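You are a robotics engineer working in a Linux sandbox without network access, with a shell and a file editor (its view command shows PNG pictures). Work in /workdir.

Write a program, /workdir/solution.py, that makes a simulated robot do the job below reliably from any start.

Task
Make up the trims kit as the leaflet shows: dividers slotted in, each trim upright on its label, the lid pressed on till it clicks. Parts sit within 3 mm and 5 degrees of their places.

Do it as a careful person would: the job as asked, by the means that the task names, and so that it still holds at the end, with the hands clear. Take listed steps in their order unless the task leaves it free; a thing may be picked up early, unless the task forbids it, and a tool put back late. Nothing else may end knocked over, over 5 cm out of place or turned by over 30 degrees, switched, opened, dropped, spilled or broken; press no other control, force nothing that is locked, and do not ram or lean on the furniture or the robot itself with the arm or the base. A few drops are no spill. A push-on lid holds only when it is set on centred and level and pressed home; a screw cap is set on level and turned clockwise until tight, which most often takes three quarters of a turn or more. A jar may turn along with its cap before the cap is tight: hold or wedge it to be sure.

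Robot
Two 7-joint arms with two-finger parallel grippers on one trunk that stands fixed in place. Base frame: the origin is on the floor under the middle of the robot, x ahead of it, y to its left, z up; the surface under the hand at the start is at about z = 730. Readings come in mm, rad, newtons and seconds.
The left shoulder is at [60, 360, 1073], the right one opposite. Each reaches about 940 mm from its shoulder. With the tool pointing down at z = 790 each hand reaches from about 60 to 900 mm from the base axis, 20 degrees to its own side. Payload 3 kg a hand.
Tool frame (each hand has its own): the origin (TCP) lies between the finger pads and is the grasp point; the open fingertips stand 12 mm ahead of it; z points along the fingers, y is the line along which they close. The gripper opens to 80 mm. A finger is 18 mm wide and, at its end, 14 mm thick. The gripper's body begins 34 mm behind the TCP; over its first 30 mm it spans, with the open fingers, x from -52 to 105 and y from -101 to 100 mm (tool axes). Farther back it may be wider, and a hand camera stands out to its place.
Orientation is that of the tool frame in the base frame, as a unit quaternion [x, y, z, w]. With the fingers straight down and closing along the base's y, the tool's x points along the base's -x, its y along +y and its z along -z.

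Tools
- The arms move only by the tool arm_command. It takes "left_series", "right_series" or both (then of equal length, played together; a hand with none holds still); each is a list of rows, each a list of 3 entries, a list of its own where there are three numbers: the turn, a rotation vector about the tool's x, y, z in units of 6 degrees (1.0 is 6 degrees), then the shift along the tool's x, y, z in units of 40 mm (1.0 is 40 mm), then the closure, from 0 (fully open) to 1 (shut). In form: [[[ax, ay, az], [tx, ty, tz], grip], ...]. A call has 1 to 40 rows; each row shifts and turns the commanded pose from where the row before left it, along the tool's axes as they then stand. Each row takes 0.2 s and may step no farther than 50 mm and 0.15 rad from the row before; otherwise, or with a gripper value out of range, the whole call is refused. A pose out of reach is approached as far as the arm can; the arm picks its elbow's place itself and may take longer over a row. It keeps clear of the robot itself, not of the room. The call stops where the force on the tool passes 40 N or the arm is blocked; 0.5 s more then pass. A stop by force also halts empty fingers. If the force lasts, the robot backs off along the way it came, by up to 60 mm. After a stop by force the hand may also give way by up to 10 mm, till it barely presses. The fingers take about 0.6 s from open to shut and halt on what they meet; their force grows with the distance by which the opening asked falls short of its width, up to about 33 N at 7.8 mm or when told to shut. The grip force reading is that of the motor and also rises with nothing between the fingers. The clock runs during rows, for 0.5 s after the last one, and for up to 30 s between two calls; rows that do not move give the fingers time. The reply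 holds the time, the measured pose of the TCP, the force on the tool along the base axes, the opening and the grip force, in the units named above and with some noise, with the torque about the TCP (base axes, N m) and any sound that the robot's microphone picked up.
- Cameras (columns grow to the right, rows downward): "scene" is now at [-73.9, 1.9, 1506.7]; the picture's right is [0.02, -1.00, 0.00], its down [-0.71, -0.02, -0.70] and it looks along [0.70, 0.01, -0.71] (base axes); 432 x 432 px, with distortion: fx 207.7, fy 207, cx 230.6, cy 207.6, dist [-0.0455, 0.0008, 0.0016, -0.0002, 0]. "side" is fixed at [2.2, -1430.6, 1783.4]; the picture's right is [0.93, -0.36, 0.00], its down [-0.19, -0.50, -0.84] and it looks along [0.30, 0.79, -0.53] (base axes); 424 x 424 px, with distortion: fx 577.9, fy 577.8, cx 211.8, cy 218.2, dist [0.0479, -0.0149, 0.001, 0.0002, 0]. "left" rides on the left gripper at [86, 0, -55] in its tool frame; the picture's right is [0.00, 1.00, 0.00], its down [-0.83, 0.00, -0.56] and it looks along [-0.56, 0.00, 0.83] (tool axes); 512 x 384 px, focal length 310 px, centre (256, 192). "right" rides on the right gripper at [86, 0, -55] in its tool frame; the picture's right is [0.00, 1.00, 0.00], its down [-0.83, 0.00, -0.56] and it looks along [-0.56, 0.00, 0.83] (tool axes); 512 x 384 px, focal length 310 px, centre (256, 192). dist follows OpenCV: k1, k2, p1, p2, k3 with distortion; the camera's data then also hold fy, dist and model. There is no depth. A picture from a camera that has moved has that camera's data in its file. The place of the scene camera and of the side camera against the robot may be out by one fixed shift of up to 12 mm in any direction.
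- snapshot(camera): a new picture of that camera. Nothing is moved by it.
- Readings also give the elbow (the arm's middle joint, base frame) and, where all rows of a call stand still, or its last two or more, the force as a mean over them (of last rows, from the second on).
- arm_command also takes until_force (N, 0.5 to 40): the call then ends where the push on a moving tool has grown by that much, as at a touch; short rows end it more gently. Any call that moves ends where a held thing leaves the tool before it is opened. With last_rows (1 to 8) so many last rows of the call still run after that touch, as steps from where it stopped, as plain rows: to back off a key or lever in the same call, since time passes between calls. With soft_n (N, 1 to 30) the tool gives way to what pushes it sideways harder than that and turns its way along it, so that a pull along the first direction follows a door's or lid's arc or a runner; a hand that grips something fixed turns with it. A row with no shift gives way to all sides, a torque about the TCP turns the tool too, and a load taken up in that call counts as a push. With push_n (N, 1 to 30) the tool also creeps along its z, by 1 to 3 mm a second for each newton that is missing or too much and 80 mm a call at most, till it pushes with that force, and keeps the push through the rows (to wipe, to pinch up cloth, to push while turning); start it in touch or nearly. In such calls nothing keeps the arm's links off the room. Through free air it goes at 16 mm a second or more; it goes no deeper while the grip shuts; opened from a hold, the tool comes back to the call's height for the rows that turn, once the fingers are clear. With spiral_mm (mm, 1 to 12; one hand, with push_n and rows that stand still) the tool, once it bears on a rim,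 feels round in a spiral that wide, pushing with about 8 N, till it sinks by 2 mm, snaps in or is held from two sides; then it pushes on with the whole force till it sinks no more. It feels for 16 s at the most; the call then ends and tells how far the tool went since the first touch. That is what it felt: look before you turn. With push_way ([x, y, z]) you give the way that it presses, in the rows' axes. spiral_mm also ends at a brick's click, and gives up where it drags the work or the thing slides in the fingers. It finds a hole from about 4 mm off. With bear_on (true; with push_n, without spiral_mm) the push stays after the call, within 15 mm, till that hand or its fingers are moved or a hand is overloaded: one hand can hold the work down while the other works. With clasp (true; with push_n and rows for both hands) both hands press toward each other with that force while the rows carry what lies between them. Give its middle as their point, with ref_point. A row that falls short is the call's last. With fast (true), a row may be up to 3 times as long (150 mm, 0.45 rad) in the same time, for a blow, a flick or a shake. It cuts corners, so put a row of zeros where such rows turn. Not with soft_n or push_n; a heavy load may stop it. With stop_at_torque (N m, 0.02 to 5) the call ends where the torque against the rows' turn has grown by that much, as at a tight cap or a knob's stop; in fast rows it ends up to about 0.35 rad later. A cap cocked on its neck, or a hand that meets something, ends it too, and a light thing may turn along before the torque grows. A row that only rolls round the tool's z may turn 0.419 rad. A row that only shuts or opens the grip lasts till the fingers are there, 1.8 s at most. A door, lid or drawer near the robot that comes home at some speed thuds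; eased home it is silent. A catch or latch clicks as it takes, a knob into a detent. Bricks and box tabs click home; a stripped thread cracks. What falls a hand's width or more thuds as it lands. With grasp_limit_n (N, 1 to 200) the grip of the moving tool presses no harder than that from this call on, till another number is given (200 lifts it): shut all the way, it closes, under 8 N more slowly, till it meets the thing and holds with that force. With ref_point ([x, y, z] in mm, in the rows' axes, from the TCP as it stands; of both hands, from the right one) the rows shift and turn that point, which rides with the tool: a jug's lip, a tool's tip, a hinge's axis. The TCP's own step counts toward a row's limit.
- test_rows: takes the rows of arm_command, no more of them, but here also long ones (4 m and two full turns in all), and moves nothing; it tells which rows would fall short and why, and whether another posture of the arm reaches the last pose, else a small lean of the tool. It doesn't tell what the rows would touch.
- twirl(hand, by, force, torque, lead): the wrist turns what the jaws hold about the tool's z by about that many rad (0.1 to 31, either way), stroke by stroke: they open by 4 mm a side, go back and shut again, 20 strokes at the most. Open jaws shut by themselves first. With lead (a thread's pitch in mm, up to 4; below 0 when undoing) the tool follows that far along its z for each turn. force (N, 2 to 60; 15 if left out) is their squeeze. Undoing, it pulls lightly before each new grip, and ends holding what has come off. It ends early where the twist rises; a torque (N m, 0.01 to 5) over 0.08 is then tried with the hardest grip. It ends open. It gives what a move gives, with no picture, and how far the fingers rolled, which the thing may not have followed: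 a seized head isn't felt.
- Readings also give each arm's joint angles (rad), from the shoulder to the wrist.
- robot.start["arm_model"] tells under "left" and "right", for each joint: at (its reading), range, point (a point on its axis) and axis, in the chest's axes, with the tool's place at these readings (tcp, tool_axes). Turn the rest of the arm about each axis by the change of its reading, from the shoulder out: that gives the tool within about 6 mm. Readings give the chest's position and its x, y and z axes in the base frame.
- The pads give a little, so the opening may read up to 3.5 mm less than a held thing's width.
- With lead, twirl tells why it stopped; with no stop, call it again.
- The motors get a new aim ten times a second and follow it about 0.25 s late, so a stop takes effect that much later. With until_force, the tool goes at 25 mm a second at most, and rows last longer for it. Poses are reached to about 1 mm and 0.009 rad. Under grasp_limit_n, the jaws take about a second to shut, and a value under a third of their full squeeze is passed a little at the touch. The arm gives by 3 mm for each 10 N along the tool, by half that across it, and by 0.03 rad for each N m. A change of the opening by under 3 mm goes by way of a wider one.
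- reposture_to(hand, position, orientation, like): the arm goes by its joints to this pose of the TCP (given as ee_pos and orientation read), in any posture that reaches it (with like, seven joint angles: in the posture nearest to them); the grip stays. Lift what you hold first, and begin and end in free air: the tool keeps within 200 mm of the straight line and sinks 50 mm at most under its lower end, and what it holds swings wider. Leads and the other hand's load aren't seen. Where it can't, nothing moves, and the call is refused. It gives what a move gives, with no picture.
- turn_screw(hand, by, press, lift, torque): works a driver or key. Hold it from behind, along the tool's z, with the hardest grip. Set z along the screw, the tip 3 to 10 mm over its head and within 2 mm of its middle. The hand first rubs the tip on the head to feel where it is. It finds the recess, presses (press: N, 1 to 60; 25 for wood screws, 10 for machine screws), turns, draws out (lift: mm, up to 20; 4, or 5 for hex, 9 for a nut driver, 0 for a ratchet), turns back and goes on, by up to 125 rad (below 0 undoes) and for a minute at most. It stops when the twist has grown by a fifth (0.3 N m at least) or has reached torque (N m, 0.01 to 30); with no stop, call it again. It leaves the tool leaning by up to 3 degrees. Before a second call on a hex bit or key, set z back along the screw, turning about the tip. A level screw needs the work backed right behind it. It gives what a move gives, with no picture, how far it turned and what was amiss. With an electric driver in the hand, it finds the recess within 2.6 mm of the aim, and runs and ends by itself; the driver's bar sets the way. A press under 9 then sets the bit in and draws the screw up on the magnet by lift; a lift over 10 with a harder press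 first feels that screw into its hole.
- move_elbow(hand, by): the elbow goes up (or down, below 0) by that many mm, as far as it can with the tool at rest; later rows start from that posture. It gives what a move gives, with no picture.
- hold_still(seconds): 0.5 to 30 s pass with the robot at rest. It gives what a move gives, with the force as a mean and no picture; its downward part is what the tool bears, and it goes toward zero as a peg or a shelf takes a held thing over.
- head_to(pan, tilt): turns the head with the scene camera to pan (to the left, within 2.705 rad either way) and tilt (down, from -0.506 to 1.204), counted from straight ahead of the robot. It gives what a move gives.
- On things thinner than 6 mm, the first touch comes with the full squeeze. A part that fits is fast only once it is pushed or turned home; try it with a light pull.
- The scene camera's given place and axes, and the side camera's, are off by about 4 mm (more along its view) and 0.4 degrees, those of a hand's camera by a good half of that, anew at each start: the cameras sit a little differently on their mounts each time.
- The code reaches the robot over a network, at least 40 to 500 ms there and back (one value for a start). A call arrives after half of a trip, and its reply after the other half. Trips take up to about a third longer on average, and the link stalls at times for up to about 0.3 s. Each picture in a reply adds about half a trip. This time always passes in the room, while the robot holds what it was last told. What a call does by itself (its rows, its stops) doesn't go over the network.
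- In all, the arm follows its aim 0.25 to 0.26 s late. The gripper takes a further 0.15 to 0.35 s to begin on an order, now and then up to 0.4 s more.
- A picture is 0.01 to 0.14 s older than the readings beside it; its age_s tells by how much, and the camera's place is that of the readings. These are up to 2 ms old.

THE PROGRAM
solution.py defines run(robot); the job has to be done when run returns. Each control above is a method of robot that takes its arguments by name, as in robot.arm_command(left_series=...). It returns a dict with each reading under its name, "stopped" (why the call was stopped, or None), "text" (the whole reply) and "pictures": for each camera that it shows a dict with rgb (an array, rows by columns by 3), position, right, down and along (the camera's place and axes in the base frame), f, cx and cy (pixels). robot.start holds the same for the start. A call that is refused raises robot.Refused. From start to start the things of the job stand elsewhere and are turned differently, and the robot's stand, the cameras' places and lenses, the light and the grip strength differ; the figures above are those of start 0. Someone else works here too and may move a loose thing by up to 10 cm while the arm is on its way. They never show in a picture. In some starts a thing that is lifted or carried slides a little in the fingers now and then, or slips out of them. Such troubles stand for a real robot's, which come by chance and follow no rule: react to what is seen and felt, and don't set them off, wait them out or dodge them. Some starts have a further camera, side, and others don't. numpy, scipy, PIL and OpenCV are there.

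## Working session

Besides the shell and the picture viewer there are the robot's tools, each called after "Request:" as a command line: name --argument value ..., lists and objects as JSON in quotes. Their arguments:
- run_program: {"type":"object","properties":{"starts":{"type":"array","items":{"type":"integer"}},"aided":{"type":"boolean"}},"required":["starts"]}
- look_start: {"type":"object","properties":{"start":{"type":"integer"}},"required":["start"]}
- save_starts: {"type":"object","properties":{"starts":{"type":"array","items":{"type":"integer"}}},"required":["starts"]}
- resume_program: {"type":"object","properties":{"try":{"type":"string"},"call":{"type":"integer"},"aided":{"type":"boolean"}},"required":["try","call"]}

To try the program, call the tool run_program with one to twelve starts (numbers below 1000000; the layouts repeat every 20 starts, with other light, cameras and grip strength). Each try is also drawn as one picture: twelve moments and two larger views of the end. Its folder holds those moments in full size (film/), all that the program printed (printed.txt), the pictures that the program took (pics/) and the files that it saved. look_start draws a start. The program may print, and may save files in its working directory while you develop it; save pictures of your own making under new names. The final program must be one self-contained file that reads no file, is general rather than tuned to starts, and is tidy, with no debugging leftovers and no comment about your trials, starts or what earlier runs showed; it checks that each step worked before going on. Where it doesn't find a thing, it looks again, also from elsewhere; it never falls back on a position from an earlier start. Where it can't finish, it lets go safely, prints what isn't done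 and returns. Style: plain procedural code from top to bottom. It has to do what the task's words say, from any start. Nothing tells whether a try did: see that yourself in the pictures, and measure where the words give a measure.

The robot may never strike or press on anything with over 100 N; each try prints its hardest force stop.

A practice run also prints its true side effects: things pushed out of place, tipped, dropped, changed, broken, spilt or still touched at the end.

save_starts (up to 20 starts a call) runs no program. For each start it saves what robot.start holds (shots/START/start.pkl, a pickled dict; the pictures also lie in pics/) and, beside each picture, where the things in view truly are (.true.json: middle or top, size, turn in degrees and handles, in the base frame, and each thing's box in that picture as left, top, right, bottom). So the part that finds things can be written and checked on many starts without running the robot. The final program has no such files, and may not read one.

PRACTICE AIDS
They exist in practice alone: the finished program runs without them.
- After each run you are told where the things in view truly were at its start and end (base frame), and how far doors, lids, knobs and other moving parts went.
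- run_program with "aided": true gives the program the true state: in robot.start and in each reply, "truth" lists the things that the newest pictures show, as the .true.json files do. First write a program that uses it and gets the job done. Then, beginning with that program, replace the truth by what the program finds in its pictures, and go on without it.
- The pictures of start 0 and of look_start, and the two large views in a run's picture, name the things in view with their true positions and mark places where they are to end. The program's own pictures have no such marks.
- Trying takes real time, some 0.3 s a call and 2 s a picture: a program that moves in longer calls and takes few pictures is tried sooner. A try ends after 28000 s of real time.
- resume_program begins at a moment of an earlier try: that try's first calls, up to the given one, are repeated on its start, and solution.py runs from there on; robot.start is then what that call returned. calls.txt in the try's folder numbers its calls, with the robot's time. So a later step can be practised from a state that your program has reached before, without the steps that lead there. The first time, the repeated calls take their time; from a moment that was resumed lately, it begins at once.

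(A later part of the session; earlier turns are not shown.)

Request:
run_program --starts '[69,72,73,74,75,76,77,78]' --aided true

```text
start 69: the program ran to its end; ended at 666 s after 412 calls; force stops 0; side effects: none; picture: runs/036_start69/film.png
truly, at the start (base frame, mm): trims case middle [604.0, 42.0, 756.0], turned 166.0 degrees; long divider middle [608.0, -255.0, 758.0], turned -90.0 degrees; short divider middle [641.0, -195.0, 758.0], turned -90.0 degrees; short divider middle [671.0, -315.0, 758.0], turned -90.0 degrees; short divider middle [701.0, -195.0, 758.0], turned -90.0 degrees; small white spool middle [519.0, 183.0, 749.0], turned -47.0 degrees; small red spool middle [734.0, 176.0, 749.0], turned 164.0 degrees; small blue spool middle [771.0, 247.0, 757.0], turned -147.0 degrees; needle tube middle [828.0, 333.0, 757.0], turned -12.0 degrees; elastic roll middle [674.0, 431.0, 753.0], turned -179.0 degrees; size label roll middle [792.0, 467.0, 753.0], turned 63.0 degrees; orange button pot middle [488.0, 557.0, 748.0], turned 85.0 degrees; press stud tin middle [591.0, 209.0, 744.0], turned -54.0 degrees; trims case lid middle [855.0, -305.0, 750.0], turned 83.0 degrees; trims kit parts board middle [733.0, -255.0, 740.0], turned -90.0 degrees; small pink spool middle [628.0, 409.0, 757.0], turned -90.0 degrees
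truly, at the end (base frame, mm): trims case middle [599.0, 36.0, 756.0], turned 166.0 degrees; long divider middle [598.0, 36.0, 756.0], turned -14.0 degrees; short divider middle [657.0, 21.0, 756.0], turned -104.0 degrees; short divider middle [598.0, 36.0, 756.0], turned -104.0 degrees; short divider middle [539.0, 51.0, 756.0], turned -104.0 degrees; small white spool middle [678.0, -19.0, 755.0], turned -39.0 degrees; small red spool middle [621.0, -4.0, 755.0], turned 171.0 degrees; small blue spool middle [561.0, 11.0, 755.0], turned -140.0 degrees; needle tube middle [502.0, 26.0, 755.0], turned -20.0 degrees; elastic roll middle [696.0, 47.0, 751.0], turned 112.0 degrees; size label roll middle [635.0, 60.0, 751.0], turned 50.0 degrees; orange button pot middle [579.0, 76.0, 754.0], turned 47.0 degrees; press stud tin middle [518.0, 91.0, 750.0], turned -48.0 degrees; trims case lid middle [599.0, 36.0, 789.0], turned 166.0 degrees; small pink spool middle [628.0, 409.0, 757.0], turned -90.0 degrees; blue jersey middle [491.0, -740.0, 752.0]
The kit is made up and the lid has clicked on.

start 72: the program ran to its end; ended at 1013 s after 526 calls; force stops 0; side effects: none; picture: runs/036_start72/film.png
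truly, at the start (base frame, mm): trims case middle [714.0, -157.0, 756.0], turned 79.0 degrees; long divider middle [608.0, -455.0, 758.0], turned -90.0 degrees; short divider middle [641.0, -395.0, 758.0], turned -90.0 degrees; short divider middle [671.0, -515.0, 758.0], turned -90.0 degrees; short divider middle [701.0, -395.0, 758.0], turned -90.0 degrees; small white spool middle [468.0, 194.0, 749.0], turned 76.0 degrees; small red spool middle [519.0, 82.0, 749.0], turned -18.0 degrees; small blue spool middle [705.0, 122.0, 757.0], turned -46.0 degrees; needle tube middle [594.0, -45.0, 749.0], turned -177.0 degrees; elastic roll middle [840.0, -4.0, 745.0], turned -83.0 degrees; size label roll middle [459.0, 53.0, 745.0], turned -141.0 degrees; orange button pot middle [570.0, 356.0, 748.0], turned 4.0 degrees; press stud tin middle [863.0, 208.0, 752.0], turned 128.0 degrees; trims case lid middle [801.0, -455.0, 752.0], turned -90.0 degrees; small pink spool middle [628.0, 209.0, 757.0], turned -90.0 degrees; purple button pot middle [703.0, 277.0, 756.0], turned -90.0 degrees
truly, at the end (base frame, mm): trims case middle [658.0, -121.0, 756.0], turned 80.0 degrees; long divider middle [658.0, -121.0, 756.0], turned -100.0 degrees; short divider middle [648.0, -181.0, 756.0], turned -10.0 degrees; short divider middle [657.0, -120.0, 756.0], turned -10.0 degrees; short divider middle [669.0, -61.0, 756.0], turned -10.0 degrees; small white spool middle [610.0, -206.0, 755.0], turned 27.0 degrees; small red spool middle [619.0, -145.0, 755.0], turned -53.0 degrees; small blue spool middle [630.0, -86.0, 755.0], turned -92.0 degrees; needle tube middle [643.0, -25.0, 755.0], turned 148.0 degrees; elastic roll middle [675.0, -218.0, 751.0], turned -161.0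 degrees; size label roll middle [687.0, -157.0, 751.0], turned 171.0 degrees; orange button pot middle [698.0, -98.0, 754.0], turned -44.0 degrees; press stud tin middle [874.0, 243.0, 755.0], turned 166.0 degrees; trims case lid middle [801.0, -455.0, 752.0], turned -90.0 degrees; trims kit parts board middle [733.0, -455.0, 740.0], turned -90.0 degrees; purple button pot middle [703.0, 277.0, 756.0], turned -90.0 degrees
the press stud tin slipped out of the fingers; trying again
no hand can get at the press stud tin; trying again
no hand can get at the press stud tin; trying again
no hand can get at the press stud tin; trying again
no hand can get at the press stud tin; trying again
no hand can get at the press stud tin; trying again
no hand can get at the elastic roll; trying again
no hand can get at the press stud tin; trying again
no hand can get at the press stud tin; trying again
no hand can get at the press stud tin; trying again
no hand can get at the press stud tin; trying again
no hand can get at the press stud tin; trying again
no hand can get at the press stud tin; trying again
Not done: the press stud tin is not in place; the lid is not in place

start 73: the program ran to its end; ended at 650 s after 387 calls; force stops 0; side effects: none; picture: runs/036_start73/film.png
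truly, at the start (base frame, mm): trims case middle [658.0, 11.0, 756.0], turned -38.0 degrees; long divider middle [558.0, -305.0, 758.0], turned -90.0 degrees; short divider middle [591.0, -245.0, 758.0], turned -90.0 degrees; short divider middle [621.0, -365.0, 758.0], turned -90.0 degrees; short divider middle [651.0, -245.0, 758.0], turned -90.0 degrees; small white spool middle [724.0, 148.0, 744.0], turned -14.0 degrees; small red spool middle [643.0, 565.0, 749.0], turned -135.0 degrees; small blue spool middle [365.0, 233.0, 749.0], turned 165.0 degrees; needle tube middle [696.0, 309.0, 757.0], turned -73.0 degrees; elastic roll middle [739.0, 426.0, 753.0], turned -167.0 degrees; size label roll middle [472.0, 132.0, 745.0], turned -20.0 degrees; orange button pot middle [483.0, 192.0, 748.0], turned -82.0 degrees; press stud tin middle [451.0, 289.0, 744.0], turned -167.0 degrees; trims case lid middle [814.0, -371.0, 750.0], turned -159.0 degrees; small pink spool middle [578.0, 359.0, 757.0], turned -90.0 degrees; purple button pot middle [653.0, 427.0, 756.0], turned -90.0 degrees
truly, at the end (base frame, mm): trims case middle [653.0, 8.0, 756.0], turned -38.0 degrees; long divider middle [653.0, 8.0, 756.0], turned -38.0 degrees; short divider middle [606.0, 46.0, 756.0], turned -128.0 degrees; short divider middle [653.0, 7.0, 756.0], turned -128.0 degrees; short divider middle [701.0, -30.0, 756.0], turned -129.0 degrees; small white spool middle [602.0, 91.0, 755.0], turned -90.0 degrees; small red spool middle [650.0, 52.0, 755.0], turned 176.0 degrees; small blue spool middle [698.0, 17.0, 755.0], turned 163.0 degrees; needle tube middle [747.0, -23.0, 755.0], turned -110.0 degrees; elastic roll middle [561.0, 38.0, 751.0], turned 160.0 degrees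; size label roll middle [608.0, 0.0, 751.0], turned -23.0 degrees; orange button pot middle [656.0, -37.0, 754.0], turned -88.0 degrees; press stud tin middle [702.0, -76.0, 750.0], turned 176.0 degrees; trims case lid middle [653.0, 8.0, 789.0], turned -38.0 degrees; small pink spool middle [578.0, 359.0, 757.0], turned -90.0 degrees; purple button pot middle [653.0, 427.0, 756.0], turned -90.0 degrees
The kit is made up and the lid has clicked on.

start 74: the program ran to its end; ended at 813 s after 483 calls; force stops 0; side effects: none; picture: runs/036_start74/film.png
truly, at the start (base frame, mm): trims case middle [724.0, 82.0, 756.0], turned 37.0 degrees; long divider middle [612.0, -295.0, 758.0], turned -91.0 degrees; short divider middle [646.0, -235.0, 758.0], turned -91.0 degrees; short divider middle [675.0, -356.0, 758.0], turned -91.0 degrees; short divider middle [706.0, -236.0, 758.0], turned -91.0 degrees; small white spool middle [877.0, 304.0, 757.0], turned 137.0 degrees; small red spool middle [521.0, 204.0, 749.0], turned -125.0 degrees; small blue spool middle [807.0, 362.0, 757.0], turned -56.0 degrees; needle tube middle [590.0, 572.0, 749.0], turned -3.0 degrees; elastic roll middle [453.0, 258.0, 745.0], turned -11.0 degrees; size label roll middle [497.0, 33.0, 745.0], turned -41.0 degrees; orange button pot middle [398.0, 298.0, 748.0], turned 91.0 degrees; press stud tin middle [716.0, 312.0, 752.0], turned -14.0 degrees; trims case lid middle [805.0, -297.0, 752.0], turned -91.0 degrees; trims kit parts board middle [737.0, -296.0, 740.0], turned -91.0 degrees; small pink spool middle [628.0, 409.0, 757.0], turned -90.0 degrees
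truly, at the end (base frame, mm): trims case middle [651.0, 16.0, 756.0], turned 34.0 degrees; long divider middle [651.0, 16.0, 756.0], turned -146.0 degrees; short divider middle [600.0, -18.0, 756.0], turned -56.0 degrees; short divider middle [650.0, 16.0, 756.0], turned -56.0 degrees; short divider middle [701.0, 50.0, 756.0], turned -56.0 degrees; small white spool middle [556.0, -8.0, 755.0], turned 89.0 degrees; small red spool middle [606.0, 26.0, 755.0], turned -155.0 degrees; small blue spool middle [658.0, 60.0, 755.0], turned -132.0 degrees; needle tube middle [709.0, 94.0, 755.0], turned -95.0 degrees; elastic roll middle [592.0, -64.0, 751.0], turned -61.0 degrees; size label roll middle [643.0, -29.0, 751.0], turned -88.0 degrees; orange button pot middle [695.0, 4.0, 754.0], turned 44.0 degrees; press stud tin middle [745.0, 39.0, 750.0], turned -61.0 degrees; trims case lid middle [651.0, 16.0, 789.0], turned -146.0 degrees; small pink spool middle [628.0, 409.0, 757.0], turned -90.0 degrees; blue jersey middle [491.0, -740.0, 752.0]
the short divider slipped out of the fingers; trying again
the blue spool slipped out of the fingers; trying again
the elastic roll slipped out of the fingers; trying again
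The kit is made up and the lid has clicked on.

start 75: the program ran to its end; ended at 784 s after 400 calls; force stops 0; side effects: none; picture: runs/036_start75/film.png
truly, at the start (base frame, mm): trims case middle [458.0, -80.0, 756.0], turned 22.0 degrees; long divider middle [558.0, -355.0, 758.0], turned -90.0 degrees; short divider middle [591.0, -295.0, 758.0], turned -90.0 degrees; short divider middle [621.0, -415.0, 758.0], turned -90.0 degrees; short divider middle [651.0, -295.0, 758.0], turned -90.0 degrees; small white spool middle [471.0, 232.0, 749.0], turned 25.0 degrees; small red spool middle [565.0, 223.0, 757.0], turned 145.0 degrees; small blue spool middle [795.0, -19.0, 749.0], turned 134.0 degrees; needle tube middle [666.0, -122.0, 749.0], turned 95.0 degrees; elastic roll middle [519.0, 152.0, 745.0], turned 97.0 degrees; size label roll middle [785.0, 75.0, 745.0], turned -62.0 degrees; orange button pot middle [773.0, -81.0, 748.0], turned -18.0 degrees; press stud tin middle [726.0, -173.0, 744.0], turned -2.0 degrees; trims case lid middle [775.0, -413.0, 752.0], turned 100.0 degrees; trims kit parts board middle [683.0, -355.0, 740.0], turned -90.0 degrees; small pink spool middle [578.0, 309.0, 757.0], turned -90.0 degrees
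truly, at the end (base frame, mm): trims case middle [456.0, -80.0, 756.0], turned 22.0 degrees; long divider middle [456.0, -80.0, 756.0], turned -158.0 degrees; short divider middle [399.0, -103.0, 756.0], turned -69.0 degrees; short divider middle [456.0, -80.0, 756.0], turned -68.0 degrees; short divider middle [513.0, -58.0, 756.0], turned -68.0 degrees; small white spool middle [360.0, -83.0, 755.0], turned -18.0 degrees; small red spool middle [414.0, -61.0, 755.0], turned 86.0 degrees; small blue spool middle [472.0, -39.0, 755.0], turned 75.0 degrees; needle tube middle [528.0, -16.0, 755.0], turned 95.0 degrees; elastic roll middle [384.0, -145.0, 751.0], turned 53.0 degrees; size label roll middle [440.0, -123.0, 751.0], turned -151.0 degrees; orange button pot middle [498.0, -100.0, 754.0], turned -2.0 degrees; press stud tin middle [554.0, -78.0, 750.0], turned -1.0 degrees; trims case lid middle [456.0, -80.0, 789.0], turned 22.0 degrees; small pink spool middle [578.0, 309.0, 757.0], turned -90.0 degrees; purple button pot middle [653.0, 377.0, 756.0], turned -90.0 degrees
the fingers did not close on the needle tube; trying again
The kit is made up and the lid has clicked on.

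start 76: the program ran to its end; ended at 692 s after 416 calls; force stops 0; side effects: none; picture: runs/036_start76/film.png
truly, at the start (base frame, mm): trims case middle [486.0, -7.0, 756.0], turned 160.0 degrees; long divider middle [558.0, -305.0, 758.0], turned -90.0 degrees; short divider middle [591.0, -245.0, 758.0], turned -90.0 degrees; short divider middle [621.0, -365.0, 758.0], turned -90.0 degrees; short divider middle [651.0, -245.0, 758.0], turned -90.0 degrees; small white spool middle [428.0, 496.0, 749.0], turned -86.0 degrees; small red spool middle [663.0, 236.0, 757.0], turned 111.0 degrees; small blue spool middle [466.0, 303.0, 749.0], turned -22.0 degrees; needle tube middle [804.0, 379.0, 757.0], turned -123.0 degrees; elastic roll middle [445.0, 203.0, 745.0], turned -68.0 degrees; size label roll middle [835.0, 274.0, 751.0], turned -107.0 degrees; orange button pot middle [724.0, 210.0, 756.0], turned 179.0 degrees; press stud tin middle [744.0, -65.0, 744.0], turned 58.0 degrees; trims case lid middle [751.0, -305.0, 752.0], turned -90.0 degrees; trims kit parts board middle [683.0, -305.0, 740.0], turned -90.0 degrees; small pink spool middle [578.0, 359.0, 757.0], turned -90.0 degrees
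truly, at the end (base frame, mm): trims case middle [482.0, -12.0, 756.0], turned 160.0 degrees; long divider middle [482.0, -12.0, 756.0], turned -20.0 degrees; short divider middle [539.0, -32.0, 756.0], turned -110.0 degrees; short divider middle [483.0, -12.0, 756.0], turned -110.0 degrees; short divider middle [425.0, 10.0, 756.0], turned -110.0 degrees; small white spool middle [557.0, -74.0, 755.0], turned -115.0 degrees; small red spool middle [501.0, -52.0, 755.0], turned 111.0 degrees; small blue spool middle [443.0, -34.0, 755.0], turned -21.0 degrees; needle tube middle [384.0, -11.0, 755.0], turned -150.0 degrees; elastic roll middle [581.0, -11.0, 751.0], turned -67.0 degrees; size label roll middle [523.0, 9.0, 751.0], turned -77.0 degrees; orange button pot middle [466.0, 30.0, 754.0], turned 164.0 degrees; press stud tin middle [409.0, 52.0, 750.0], turned 119.0 degrees; trims case lid middle [482.0, -12.0, 789.0], turned -20.0 degrees; small pink spool middle [578.0, 359.0, 757.0], turned -90.0 degrees; purple button pot middle [653.0, 427.0, 756.0], turned -90.0 degrees
the short divider caught on the case; trying again
the needle tube slipped out of the fingers; trying again
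the fingers did not close on the white spool; trying again
The kit is made up and the lid has clicked on.

start 77: the program ran to its end; ended at 663 s after 389 calls; force stops 0; side effects: none; picture: runs/036_start77/film.png
truly, at the start (base frame, mm): trims case middle [636.0, -81.0, 756.0], turned -91.0 degrees; long divider middle [558.0, -405.0, 758.0], turned -90.0 degrees; short divider middle [591.0, -345.0, 758.0], turned -90.0 degrees; short divider middle [621.0, -465.0, 758.0], turned -90.0 degrees; short divider middle [651.0, -345.0, 758.0], turned -90.0 degrees; small white spool middle [501.0, 57.0, 749.0], turned -127.0 degrees; small red spool middle [464.0, 283.0, 749.0], turned -121.0 degrees; small blue spool middle [767.0, 314.0, 757.0], turned -157.0 degrees; needle tube middle [792.0, -10.0, 749.0], turned -26.0 degrees; elastic roll middle [477.0, 172.0, 745.0], turned -72.0 degrees; size label roll middle [431.0, 110.0, 745.0], turned -69.0 degrees; orange button pot middle [754.0, 116.0, 756.0], turned 112.0 degrees; press stud tin middle [793.0, 207.0, 752.0], turned 163.0 degrees; trims case lid middle [800.0, -472.0, 750.0], turned 79.0 degrees; trims kit parts board middle [683.0, -405.0, 740.0], turned -90.0 degrees; small pink spool middle [570.0, 289.0, 757.0], turned -93.0 degrees
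truly, at the end (base frame, mm): trims case middle [632.0, -83.0, 756.0], turned -92.0 degrees; long divider middle [632.0, -83.0, 756.0], turned -92.0 degrees; short divider middle [634.0, -22.0, 756.0], turned -2.0 degrees; short divider middle [632.0, -83.0, 756.0], turned -2.0 degrees; short divider middle [630.0, -144.0, 756.0], turned 178.0 degrees; small white spool middle [668.0, 9.0, 755.0], turned -89.0 degrees; small red spool middle [666.0, -53.0, 755.0], turned -114.0 degrees; small blue spool middle [664.0, -114.0, 755.0], turned -164.0 degrees; needle tube middle [664.0, -175.0, 755.0], turned -81.0 degrees; elastic roll middle [600.0, 10.0, 751.0], turned -64.0 degrees; size label roll middle [599.0, -51.0, 751.0], turned -31.0 degrees; orange button pot middle [598.0, -111.0, 754.0], turned 59.0 degrees; press stud tin middle [595.0, -173.0, 750.0], turned 92.0 degrees; trims case lid middle [632.0, -83.0, 789.0], turned 88.0 degrees; small pink spool middle [570.0, 289.0, 757.0], turned -93.0 degrees; purple button pot middle [648.0, 353.0, 756.0], turned -93.0 degrees
The kit is made up and the lid has clicked on.

start 78: the program ran to its end; ended at 626 s after 378 calls; force stops 0; side effects: none; picture: runs/036_start78/film.png
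truly, at the start (base frame, mm): trims case middle [691.0, 41.0, 756.0], turned -90.0 degrees; long divider middle [608.0, -255.0, 758.0], turned -90.0 degrees; short divider middle [641.0, -195.0, 758.0], turned -90.0 degrees; short divider middle [671.0, -315.0, 758.0], turned -90.0 degrees; short divider middle [701.0, -195.0, 758.0], turned -90.0 degrees; small white spool middle [843.0, 399.0, 757.0], turned -129.0 degrees; small red spool middle [600.0, 352.0, 757.0], turned -6.0 degrees; small blue spool middle [518.0, 298.0, 749.0], turned 33.0 degrees; needle tube middle [616.0, 202.0, 749.0], turned -126.0 degrees; elastic roll middle [687.0, 248.0, 753.0], turned 113.0 degrees; size label roll middle [816.0, 82.0, 745.0], turned -145.0 degrees; orange button pot middle [805.0, 462.0, 756.0], turned 72.0 degrees; press stud tin middle [575.0, -13.0, 744.0], turned -54.0 degrees; trims case lid middle [856.0, -304.0, 752.0], turned -171.0 degrees; trims kit parts board middle [733.0, -255.0, 740.0], turned -90.0 degrees; small pink spool middle [628.0, 409.0, 757.0], turned -90.0 degrees
truly, at the end (base frame, mm): trims case middle [670.0, 18.0, 756.0], turned -90.0 degrees; long divider middle [670.0, 18.0, 756.0], turned -90.0 degrees; short divider middle [670.0, 80.0, 756.0], turned 0.0 degrees; short divider middle [670.0, 18.0, 756.0], turned 1.0 degrees; short divider middle [670.0, -43.0, 756.0], turned -180.0 degrees; small white spool middle [703.0, 111.0, 755.0], turned -134.0 degrees; small red spool middle [705.0, 49.0, 755.0], turned 3.0 degrees; small blue spool middle [704.0, -12.0, 755.0], turned 26.0 degrees; needle tube middle [705.0, -73.0, 755.0], turned -116.0 degrees; elastic roll middle [636.0, 111.0, 751.0], turned 122.0 degrees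; size label roll middle [636.0, 49.0, 751.0], turned -91.0 degrees; orange button pot middle [636.0, -13.0, 754.0], turned 67.0 degrees; press stud tin middle [636.0, -74.0, 750.0], turned -105.0 degrees; trims case lid middle [670.0, 18.0, 789.0], turned -90.0 degrees; small pink spool middle [628.0, 409.0, 757.0], turned -90.0 degrees; blue jersey middle [492.0, -740.0, 752.0]
The kit is made up and the lid has clicked on.
```

```bash
cd /workdir && ls && wc -l src/* && grep -h RESULT runs/036_*/log.txt; ls runs | tail -12
```

```text
__pycache__
build.sh
dev
mont.py
pics
runs
shots
solution.py
src
start0
tools_list.py
v
  167 src/1_motion.py
  160 src/2_vision.py
  356 src/3_models.py
  327 src/4_room.py
  207 src/5_handling.py
  545 src/6_job.py
   96 src/z_dev.py
 1858 total
  666  RESULT OK [(2.3, 0, 'size label roll'), (1.7, 0, 'white spool'), (1.3, 0, 'orange button pot')] tilt 0
 1012  RESULT BAD [(365.2, 0, 'case lid'), (325.6, 89, 'press stud tin'), (2.3, 0, 'needle tube')] tilt 89
  650  RESULT BAD [(1.9, 0, 'press stud tin'), (1.5, 0, 'blue spool'), (1.4, 0, 'red spool')] tilt 180
  812  RESULT OK [(1.9, 0, 'elastic roll'), (1.5, 0, 'size label roll'), (1.4, 0, 'red spool')] tilt 0
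  783  RESULT OK [(1.7, 0, 'white spool'), (1.7, 0, 'blue spool'), (1.6, 0, 'needle tube')] tilt 0
  692  RESULT BAD [(3.0, 0, 'red spool'), (1.6, 0, 'press stud tin'), (1.6, 0, 'elastic roll')] tilt 0
  663  RESULT OK [(1.7, 0, 'orange button pot'), (1.2, 0, 'white spool'), (1.1, 0, 'press stud tin')] tilt 0
  626  RESULT OK [(1.5, 0, 'elastic roll'), (1.4, 0, 'red spool'), (1.2, 0, 'white spool')] tilt 0
035_start68
035_start69
035_start70
035_start71
036_start69
036_start72
036_start73
036_start74
036_start75
036_start76
036_start77
036_start78
```

```bash
cd /workdir && cat src/1_motion.py src/2_vision.py
```

```text
"""Make up the trims kit: slot the dividers in, stand each trim on its label and press the lid on."""
from contextlib import suppress
from itertools import product
from types import SimpleNamespace

import cv2
import numpy as np
from scipy.optimize import least_squares
from scipy.spatial.transform import Rotation

cv2.setNumThreads(1)

# Lengths are in mm. A pose is a place and a 3 x 3 rotation, in the base frame unless said otherwise.
X, Y, Z = np.eye(3)
CHANCE = np.random.default_rng(0)
TABLE = 730.0
HANDS = ("left", "right")
SIDE = {"left": 1, "right": -1}
TIP = 12.5
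DOWN = np.diag([-1.0, 1.0, -1.0])
PARKED = {hand: np.array([420.0, 520.0 * SIDE[hand], 970.0]) for hand in HANDS}
PARKED_JOINTS = [-0.42, -0.3, 0.0, 2.6, 0.0, 0.85, -0.42]
CAMERA_PLACE = np.array([86.0, 0.0, -55.0])
CAMERA_AXES = np.array([[0, 1, 0], [-0.8262, 0, -0.5634], [-0.5634, 0, 0.8262]])


class Mishap(Exception):
    """A step went wrong; it may be tried again."""


# ---------------------------------------------------------------- moving the arms

def rotation(vector):
    return Rotation.from_rotvec(vector).as_matrix()


def rotvec(R):
    return Rotation.from_matrix(R).as_rotvec()


def turned(axis, degrees):
    return rotation(np.multiply.outer(np.radians(degrees), axis))


def degrees_between(R, other):
    return np.degrees(np.arccos(np.clip(((R * other).sum(axis=(-2, -1)) - 1) / 2, -1, 1)))


def attitude(yaw, lean=(0.0, 0.0)):
    """The tool pointing down, turned about the vertical and then leant about a level axis; in radians."""
    return rotation([lean[0], lean[1], 0]) @ rotation(yaw * Z) @ DOWN


def yaw_and_lean(R):
    up = -R[..., 2]
    lean = np.cross(Z, up) / np.sinc(np.arccos(up[..., 2:].clip(-1, 1)) / np.pi)
    flat = rotation(-lean) @ R @ DOWN
    return np.arctan2(flat[..., 1, 0], flat[..., 0, 0]), lean[..., :2]


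def shoulder(hand):
    return np.array([60.0, 360.0 * SIDE[hand], 1073.0])


def easy_yaw(hand, p):
    """The yaw that leaves the wrist in the middle of its travel."""
    out = p - shoulder(hand)
    return np.arctan2(out[..., 1], out[..., 0]) - SIDE[hand] * np.pi / 4


def twist(hand, p, R):
    return (yaw_and_lean(R)[0] - easy_yaw(hand, p) + np.pi) % (2 * np.pi) - np.pi


def within_reach(hand, p, R, spare=0.0):
    back = shoulder(hand) - p + 207 * R[..., 2]
    along = (back * R[..., 2]).sum(axis=-1)
    stretch = np.hypot(np.sqrt((back ** 2).sum(axis=-1) - along ** 2) - 88, along)
    return (stretch < 706 - spare) & (stretch > 240) & (np.abs(twist(hand, p, R)) < np.radians(146))


def tool(job, hand):
    return np.array(job.reply[hand + "_ee_pos"], float), Rotation.from_quat(job.reply[hand + "_orientation"]).as_matrix()


def gap_of(job, hand):
    return job.reply[hand + "_finger_gap"]


def line(hand, start, goal, step=35.0, turn=0.135):
    """Poses along a straight line, easing in and out, that turn the wrist the way that it has room to go."""
    (yaw0, lean0), (yaw1, lean1) = ((easy_yaw(hand, p) + twist(hand, p, R), yaw_and_lean(R)[1]) for p, R in (start, goal))
    shift = goal[0] - start[0]
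    count = int(max(np.linalg.norm(shift) / step, np.hypot(yaw1 - yaw0, 1.1 * np.linalg.norm(lean1 - lean0)) / turn)) + 1
    shares = np.r_[0.4, np.ones(count), 0.5, 0.15] if count > 2 else np.ones(count)
    return [(start[0] + s * shift, attitude(yaw0 + s * (yaw1 - yaw0), lean0 + s * (lean1 - lean0)))
            for s in np.cumsum(shares) / shares.sum()]


def rows_for(job, hand, poses):
    return [[(np.degrees(rotvec(R0.T @ R1)) / 6).tolist(), (R0.T @ (p1 - p0) / 40).tolist(), job.grip[hand]]
            for (p0, R0), (p1, R1) in zip([tool(job, hand)] + poses, poses)]


def play(job, paths, **options):
    """Run each hand along its poses. False if the options' feeling for a touch ended the move."""
    series = {hand: rows_for(job, hand, poses) for hand, poses in paths.items()}
    count = max(len(rows) for rows in series.values())
    for hand, rows in series.items():
        rows += [[[0, 0, 0], [0, 0, 0], job.grip[hand]]] * (count - len(rows))
    for first in range(0, count, 40):
        job.reply = job.robot.arm_command(**{hand + "_series": rows[first:first + 40] for hand, rows in series.items()}, **options)
        job.clicked |= any(word in job.reply["text"].partition("heard")[2] for word in ("snap", "click"))
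        check_load(job)
        if job.reply["stopped"] and options:
            return False
        if job.reply["stopped"]:
            raise Mishap(job.reply["stopped"])
    return True


def check_load(job):
    """Notice when the fingers have lost what they held; it is then looked for a little way back along the carry."""
    load = job.load
    if load and gap_of(job, load.hand) < 0.5 * load.width:
        job.load = None
        here = tool(job, load.hand)[0]
        back = (load.plan.p - here)[:2]
        load.thing.p = np.r_[here[:2] + back * 80 / max(80, np.linalg.norm(back)), TABLE + load.thing.half[2]]
        load.thing.lost = True
        with suppress(Mishap):
            set_gap(job, load.hand, load.width)
        raise Mishap(f"the {load.thing.name} slipped out of the fingers")


def glide(job, hand, p, R, step=25.0, **options):
    return play(job, {hand: line(hand, tool(job, hand), (p, R), step)}, **options)


def shift(job, hand, by, step=20.0, **options):
    p, R = tool(job, hand)
    return glide(job, hand, p + by, R, step, **options)


def steer(job, hand, p, R, **options):
    """Go to a near pose and take out what the arm is then still off by."""
    for _ in range(4):
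        here = tool(job, hand)
        if np.linalg.norm(p - here[0]) < 0.45 and degrees_between(R, here[1]) < 0.25:
            break
        if not glide(job, hand, p, R, 5.0 if options else 15.0, **options):
            return False
    return True


def set_gap(job, hand, gap):
    grip = float(np.clip(1 - gap / 80, 0, 1))
    if grip != job.grip[hand]:
        job.grip[hand] = grip
        play(job, {hand: [tool(job, hand)]})


def arm_can(job, hand, poses):
    """Ask the robot whether the hand can go through these poses from where it is."""
    take_turn(job, hand)
    path = [step for a, b in zip([tool(job, hand)] + poses, poses) for step in line(hand, a, b, 400.0, 1.2)]
    return "fall short" not in job.robot.test_rows(**{hand + "_series": rows_for(job, hand, path)})["text"]


# ---------------------------------------------------------------- matching models to pictures

# Tones in log units: brightness against the picture, how far that may stray, red over green, blue over yellow.
TONES = {
    "wood": (0.0, 0.8, 0.14, -0.31), "board": (0.1, 0.8, 0.17, -0.43), "cream": (0.5, 0.5, 0.05, -0.2),
    "white": (0.5, 0.55, 0.015, -0.05), "grey": (0.1, 0.7, 0.005, -0.01), "case": (-0.1, 0.8, -0.05, 0.1),
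    "black": (-0.75, 0.5, 0.005, -0.01), "green": (-0.2, 0.7, -0.75, -0.15), "blue": (-0.2, 0.7, -0.17, 0.78),
    "red": (-0.2, 0.7, 1.1, -0.42), "pink": (0.2, 0.7, 0.58, -0.05), "purple": (-0.1, 0.7, 0.33, 0.46),
    "orange": (0.0, 0.7, 0.64, -0.86), "yellow": (0.1, 0.8, 0.18, -1.14),
}
# An upright face is darker than a level one and takes colour from the table.
SIDE_SHADE = np.float32([-0.58, 0.045, -0.1])


def edge(start, end, faces=(Z, Z), pitch=6.0):
    """Marks along a straight edge: place, direction and the normals of the two faces that meet there."""
    start, end = np.array(start, float), np.array(end, float)
    length = np.linalg.norm(end - start)
    count = max(2, round(length / pitch))
    return [(start + (i + 0.5) / count * (end - start), (end - start) / length, *faces) for i in range(count)]


def outline(x0, x1, y0, y1, z, top=Z, pitch=6.0):
    """The four edges of a level rectangle, seen from the side of `top` or from outside."""
    return (edge((x0, y0, z), (x1, y0, z), (top, -Y), pitch) + edge((x0, y1, z), (x1, y1, z), (top, Y), pitch)
            + edge((x0, y0, z), (x0, y1, z), (top, -X), pitch) + edge((x1, y0, z), (x1, y1, z), (top, X), pitch))


def spokes(count, start=0.0, end=360.0):
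    angles = np.radians(start + (np.arange(count) + 0.5) / count * (end - start))
    return np.c_[np.cos(angles), np.sin(angles), 0 * angles]


def ring(radius, z, top, count=24, side=True):
    return [(radius * d + z * Z, np.cross(Z, d), top, d if side else top) for d in spokes(count)]


def model(edges, spots, turned=False, most=(200, 48)):
    """Edge marks, and spots of (place, normal, tone); a turned part always shows the camera its +x side.

    It comes with a sketch of itself that has fewer marks, for quick rough matching, and that with a rougher one."""
    place, way, face_a, face_b = (np.array(column, np.float32) for column in zip(*edges))
    tones = np.array([TONES[spot[2]] for spot in spots], np.float32)
    spot_place, spot_face = (np.array([spot[i] for spot in spots], np.float32) for i in (0, 1))
    points, faces = np.r_[place, spot_place, place + way], (np.r_[face_a, spot_face], np.r_[face_b, spot_face])
    keenness = np.r_[np.full(len(place), 20), np.full(len(spots), 2.5)].astype(np.float32)[:, None]
    planes = [keenness * np.c_[face, -(face * points[:len(face)]).sum(axis=1)] for face in faces]
    sketch = most and model(thinned(edges, most[0]), thinned(spots, most[0] // 3), turned, most[1:])
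    return SimpleNamespace(count=len(place), points=points, tones=tones, turned=turned, faces=faces, planes=planes, sketch=sketch)


def thinned(marks, count):
    return [marks[i] for i in np.argsort(np.arange(len(marks)) * 0.618034 % 1)[:count]]


def tones_of(rgb):
    r, g, b = cv2.split(np.log(cv2.GaussianBlur(rgb.astype(np.float32), (0, 0), 0.8) + 6))
    return np.dstack([(r + g + b) / 3, r - g, b - (r + g) / 2])


def edge_field(rgb):
    """At each pixel, how clearly an edge runs there, as a vector at twice the angle of the edge's normal."""
    smooth = cv2.GaussianBlur(rgb.astype(np.float32), (0, 0), 0.7)
    smooth /= cv2.GaussianBlur(smooth.mean(axis=2), (0, 0), 7)[..., None] + 25
    gx, gy = (cv2.Scharr(smooth, cv2.CV_32F, *order) / 32 for order in ((1, 0), (0, 1)))
    mix = np.array([[0.58, 0.58, 0.58], [1.4, -1.4, 0.0], [-0.8, -0.8, 1.6]], np.float32)
    gx, gy = cv2.transform(gx, mix), cv2.transform(gy, mix)
    energy = cv2.GaussianBlur((gx * gx + gy * gy).sum(axis=2), (0, 0), 2.2) + 0.022 ** 2
    return np.dstack([(gx * gx - gy * gy).sum(axis=2), (2 * gx * gy).sum(axis=2)]) / (2 * energy[..., None])


def pixels(view, points):
    local = (points - view.eye) @ view.axes.T
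    return view.centre + view.focal * local[..., :2] / np.maximum(local[..., 2:], 1.0)


def develop(view, wood):
    """Add the picture's tones, with the wood's as the yardstick, and its edges."""
    tones = tones_of(view.rgb)
    tones -= np.float32([np.percentile(tones[..., 0], 60), *(wood - TONES["wood"][2:])])
    view.tones, view.field = np.dstack([tones, np.ones_like(tones[..., 0])]), edge_field(view.rgb)
    return view


def hide(view, blockers):
    """A copy of the view, ready for matching, in which convex things, given by their corners, count as unseen."""
    clear = view.tones[..., 3].copy()
    for corners in blockers:
        cv2.fillConvexPoly(clear, cv2.convexHull(pixels(view, corners).clip(-9999, 9999).astype(np.int32)), 0)
    field = view.field * clear[..., None]
    layers = [np.dstack([cv2.GaussianBlur(field, (0, 0), blur) * np.hypot(1, blur), clear]) for blur in (0.4, 1.3, 2.8, 5.5)]
    maps = dict(tones=np.dstack([view.tones[..., :3], clear]), edges=[(4096 * layer).astype(np.int16) for layer in layers])
    return SimpleNamespace(**{**vars(view), **maps})


def likeness(seen, tones):
    """From 0 to 1; a tone may vary more in how full it is than in its hue."""
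    light, stray, a, b = np.moveaxis(np.asarray(tones, np.float32), -1, 0)
    full = np.hypot(a, b)
    paler = ((seen[..., 1] * a + seen[..., 2] * b) / full - full) / (0.09 + 0.25 * full)
    hue = (seen[..., 2] * a - seen[..., 1] * b) / (full * (0.06 + 0.12 * full))
    dimness = 1 + 1.5 * np.maximum(0, -light - 0.3)
    return 1 / (1 + 0.5 * (((seen[..., 0] - light) / stray) ** 2 + (paler ** 2 + hue ** 2) / dimness ** 2)) ** 2


def match(views, shape, places, turns, blur):
    """For each of many poses: how well the model's edges and its tones agree with the views, and how much is seen."""
    sums = np.zeros((4, len(places)))
    n, marks = shape.count, len(shape.faces[0])
    for view in views:
        frames = turns
        eye = np.einsum("kij,ki->kj", frames, view.eye - places)
        if shape.turned:
            frames = frames @ rotation(np.outer(np.arctan2(eye[:, 1], eye[:, 0]), Z))
            eye = np.c_[np.hypot(eye[:, 0], eye[:, 1]), 0 * eye[:, 2], eye[:, 2]]
        eye = (np.c_[eye, np.ones(len(eye))] / np.linalg.norm(eye, axis=1)[:, None]).astype(np.float32)
        facing = np.maximum(*(eye @ plane.T for plane in shape.planes)).clip(0, 1)
        local = ((view.axes @ frames).astype(np.float32).reshape(-1, 3) @ shape.points.T).reshape(len(places), 3, -1)
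        local += ((places - view.eye) @ view.axes.T).astype(np.float32)[..., None]
        scale = np.float32(view.focal) / np.maximum(local[:, 2], 1)
        u, v = (local[:, i] * scale + np.float32(view.centre[i]) for i in (0, 1))
        du, dv = u[:, marks:] - u[:, :n], v[:, marks:] - v[:, :n]
        seen = cv2.remap(view.edges[blur], u[:, :n].copy(), v[:, :n].copy(), cv2.INTER_LINEAR)
        along = (seen[..., 0] * (dv * dv - du * du) - seen[..., 1] * (2 * du * dv)) / (du * du + dv * dv + 1e-9)
        sums[0] += (along * facing[:, :n]).sum(axis=1) / 4096
        sums[1] += (seen[..., 2] * facing[:, :n]).sum(axis=1) / 4096
        seen = cv2.remap(view.tones, u[:, n:marks].copy(), v[:, n:marks].copy(), cv2.INTER_LINEAR)
        weight = seen[..., 3] * facing[:, n:]
        upright = 1 - (frames[:, 2] @ shape.faces[0][n:].T).clip(0, 1).astype(np.float32)
        sums[2] += (likeness(seen[..., :3] - upright[..., None] * SIDE_SHADE, shape.tones) * weight).sum(axis=1)
        sums[3] += weight.sum(axis=1)
    return sums[0] / (sums[1] + 0.06 * n), sums[2] / (sums[3] + 0.1 * (marks - n)), sums[1] / n


def merit(edges, tones):
    return edges + 0.6 * tones


def polish(views, shape, pose, spread, frame=np.eye(3), blurs=(2, 2, 2, 1, 1, 1, 1, 0, 0, 0, 0, 0, 0, 0), crowd=160):
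    """The best pose near `pose`, by an evolving random search; `spread` is in mm and degrees along and about `frame`."""
    free = np.flatnonzero(spread)
    basis = np.diag(np.r_[spread[:3], np.radians(spread[3:])])[free] @ np.kron(np.eye(2), frame.T)
    mean, shape_of_search = np.zeros(len(free)), np.eye(len(free))
    rank = np.log(crowd // 8 + 0.5) - np.log(np.arange(1, crowd // 8 + 1))
    rank /= rank.sum()
    in_sight = match(views, shape, pose[0][None], pose[1][None], 0)[2][0]
    for blur in blurs:
        steps = CHANCE.multivariate_normal(0 * mean, shape_of_search, crowd)
        moves = (mean + steps) @ basis
        edges, tones, share = match(views, shape.sketch if blur else shape, pose[0] + moves[:, :3], rotation(moves[:, 3:]) @ pose[1], blur)
        worth = merit(edges, tones) * np.minimum(1, share / (0.9 * in_sight + 1e-6)) - 0.002 * ((mean + steps) ** 2).sum(axis=1)
        best = steps[np.argsort(-worth)[:len(rank)]]
        mean = mean + rank @ best
        shape_of_search = 0.25 * shape_of_search + 0.75 * (best.T * rank) @ best
    move = mean @ basis
    p, R = pose[0] + move[:3], rotation(move[3:]) @ pose[1]
    edges, tones, share = (float(value[0]) for value in match(views, shape, p[None], R[None], blurs[-1]))
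    return SimpleNamespace(p=p, R=R, edges=edges, tones=tones, share=share, merit=merit(edges, tones), quality=edges * tones)
```

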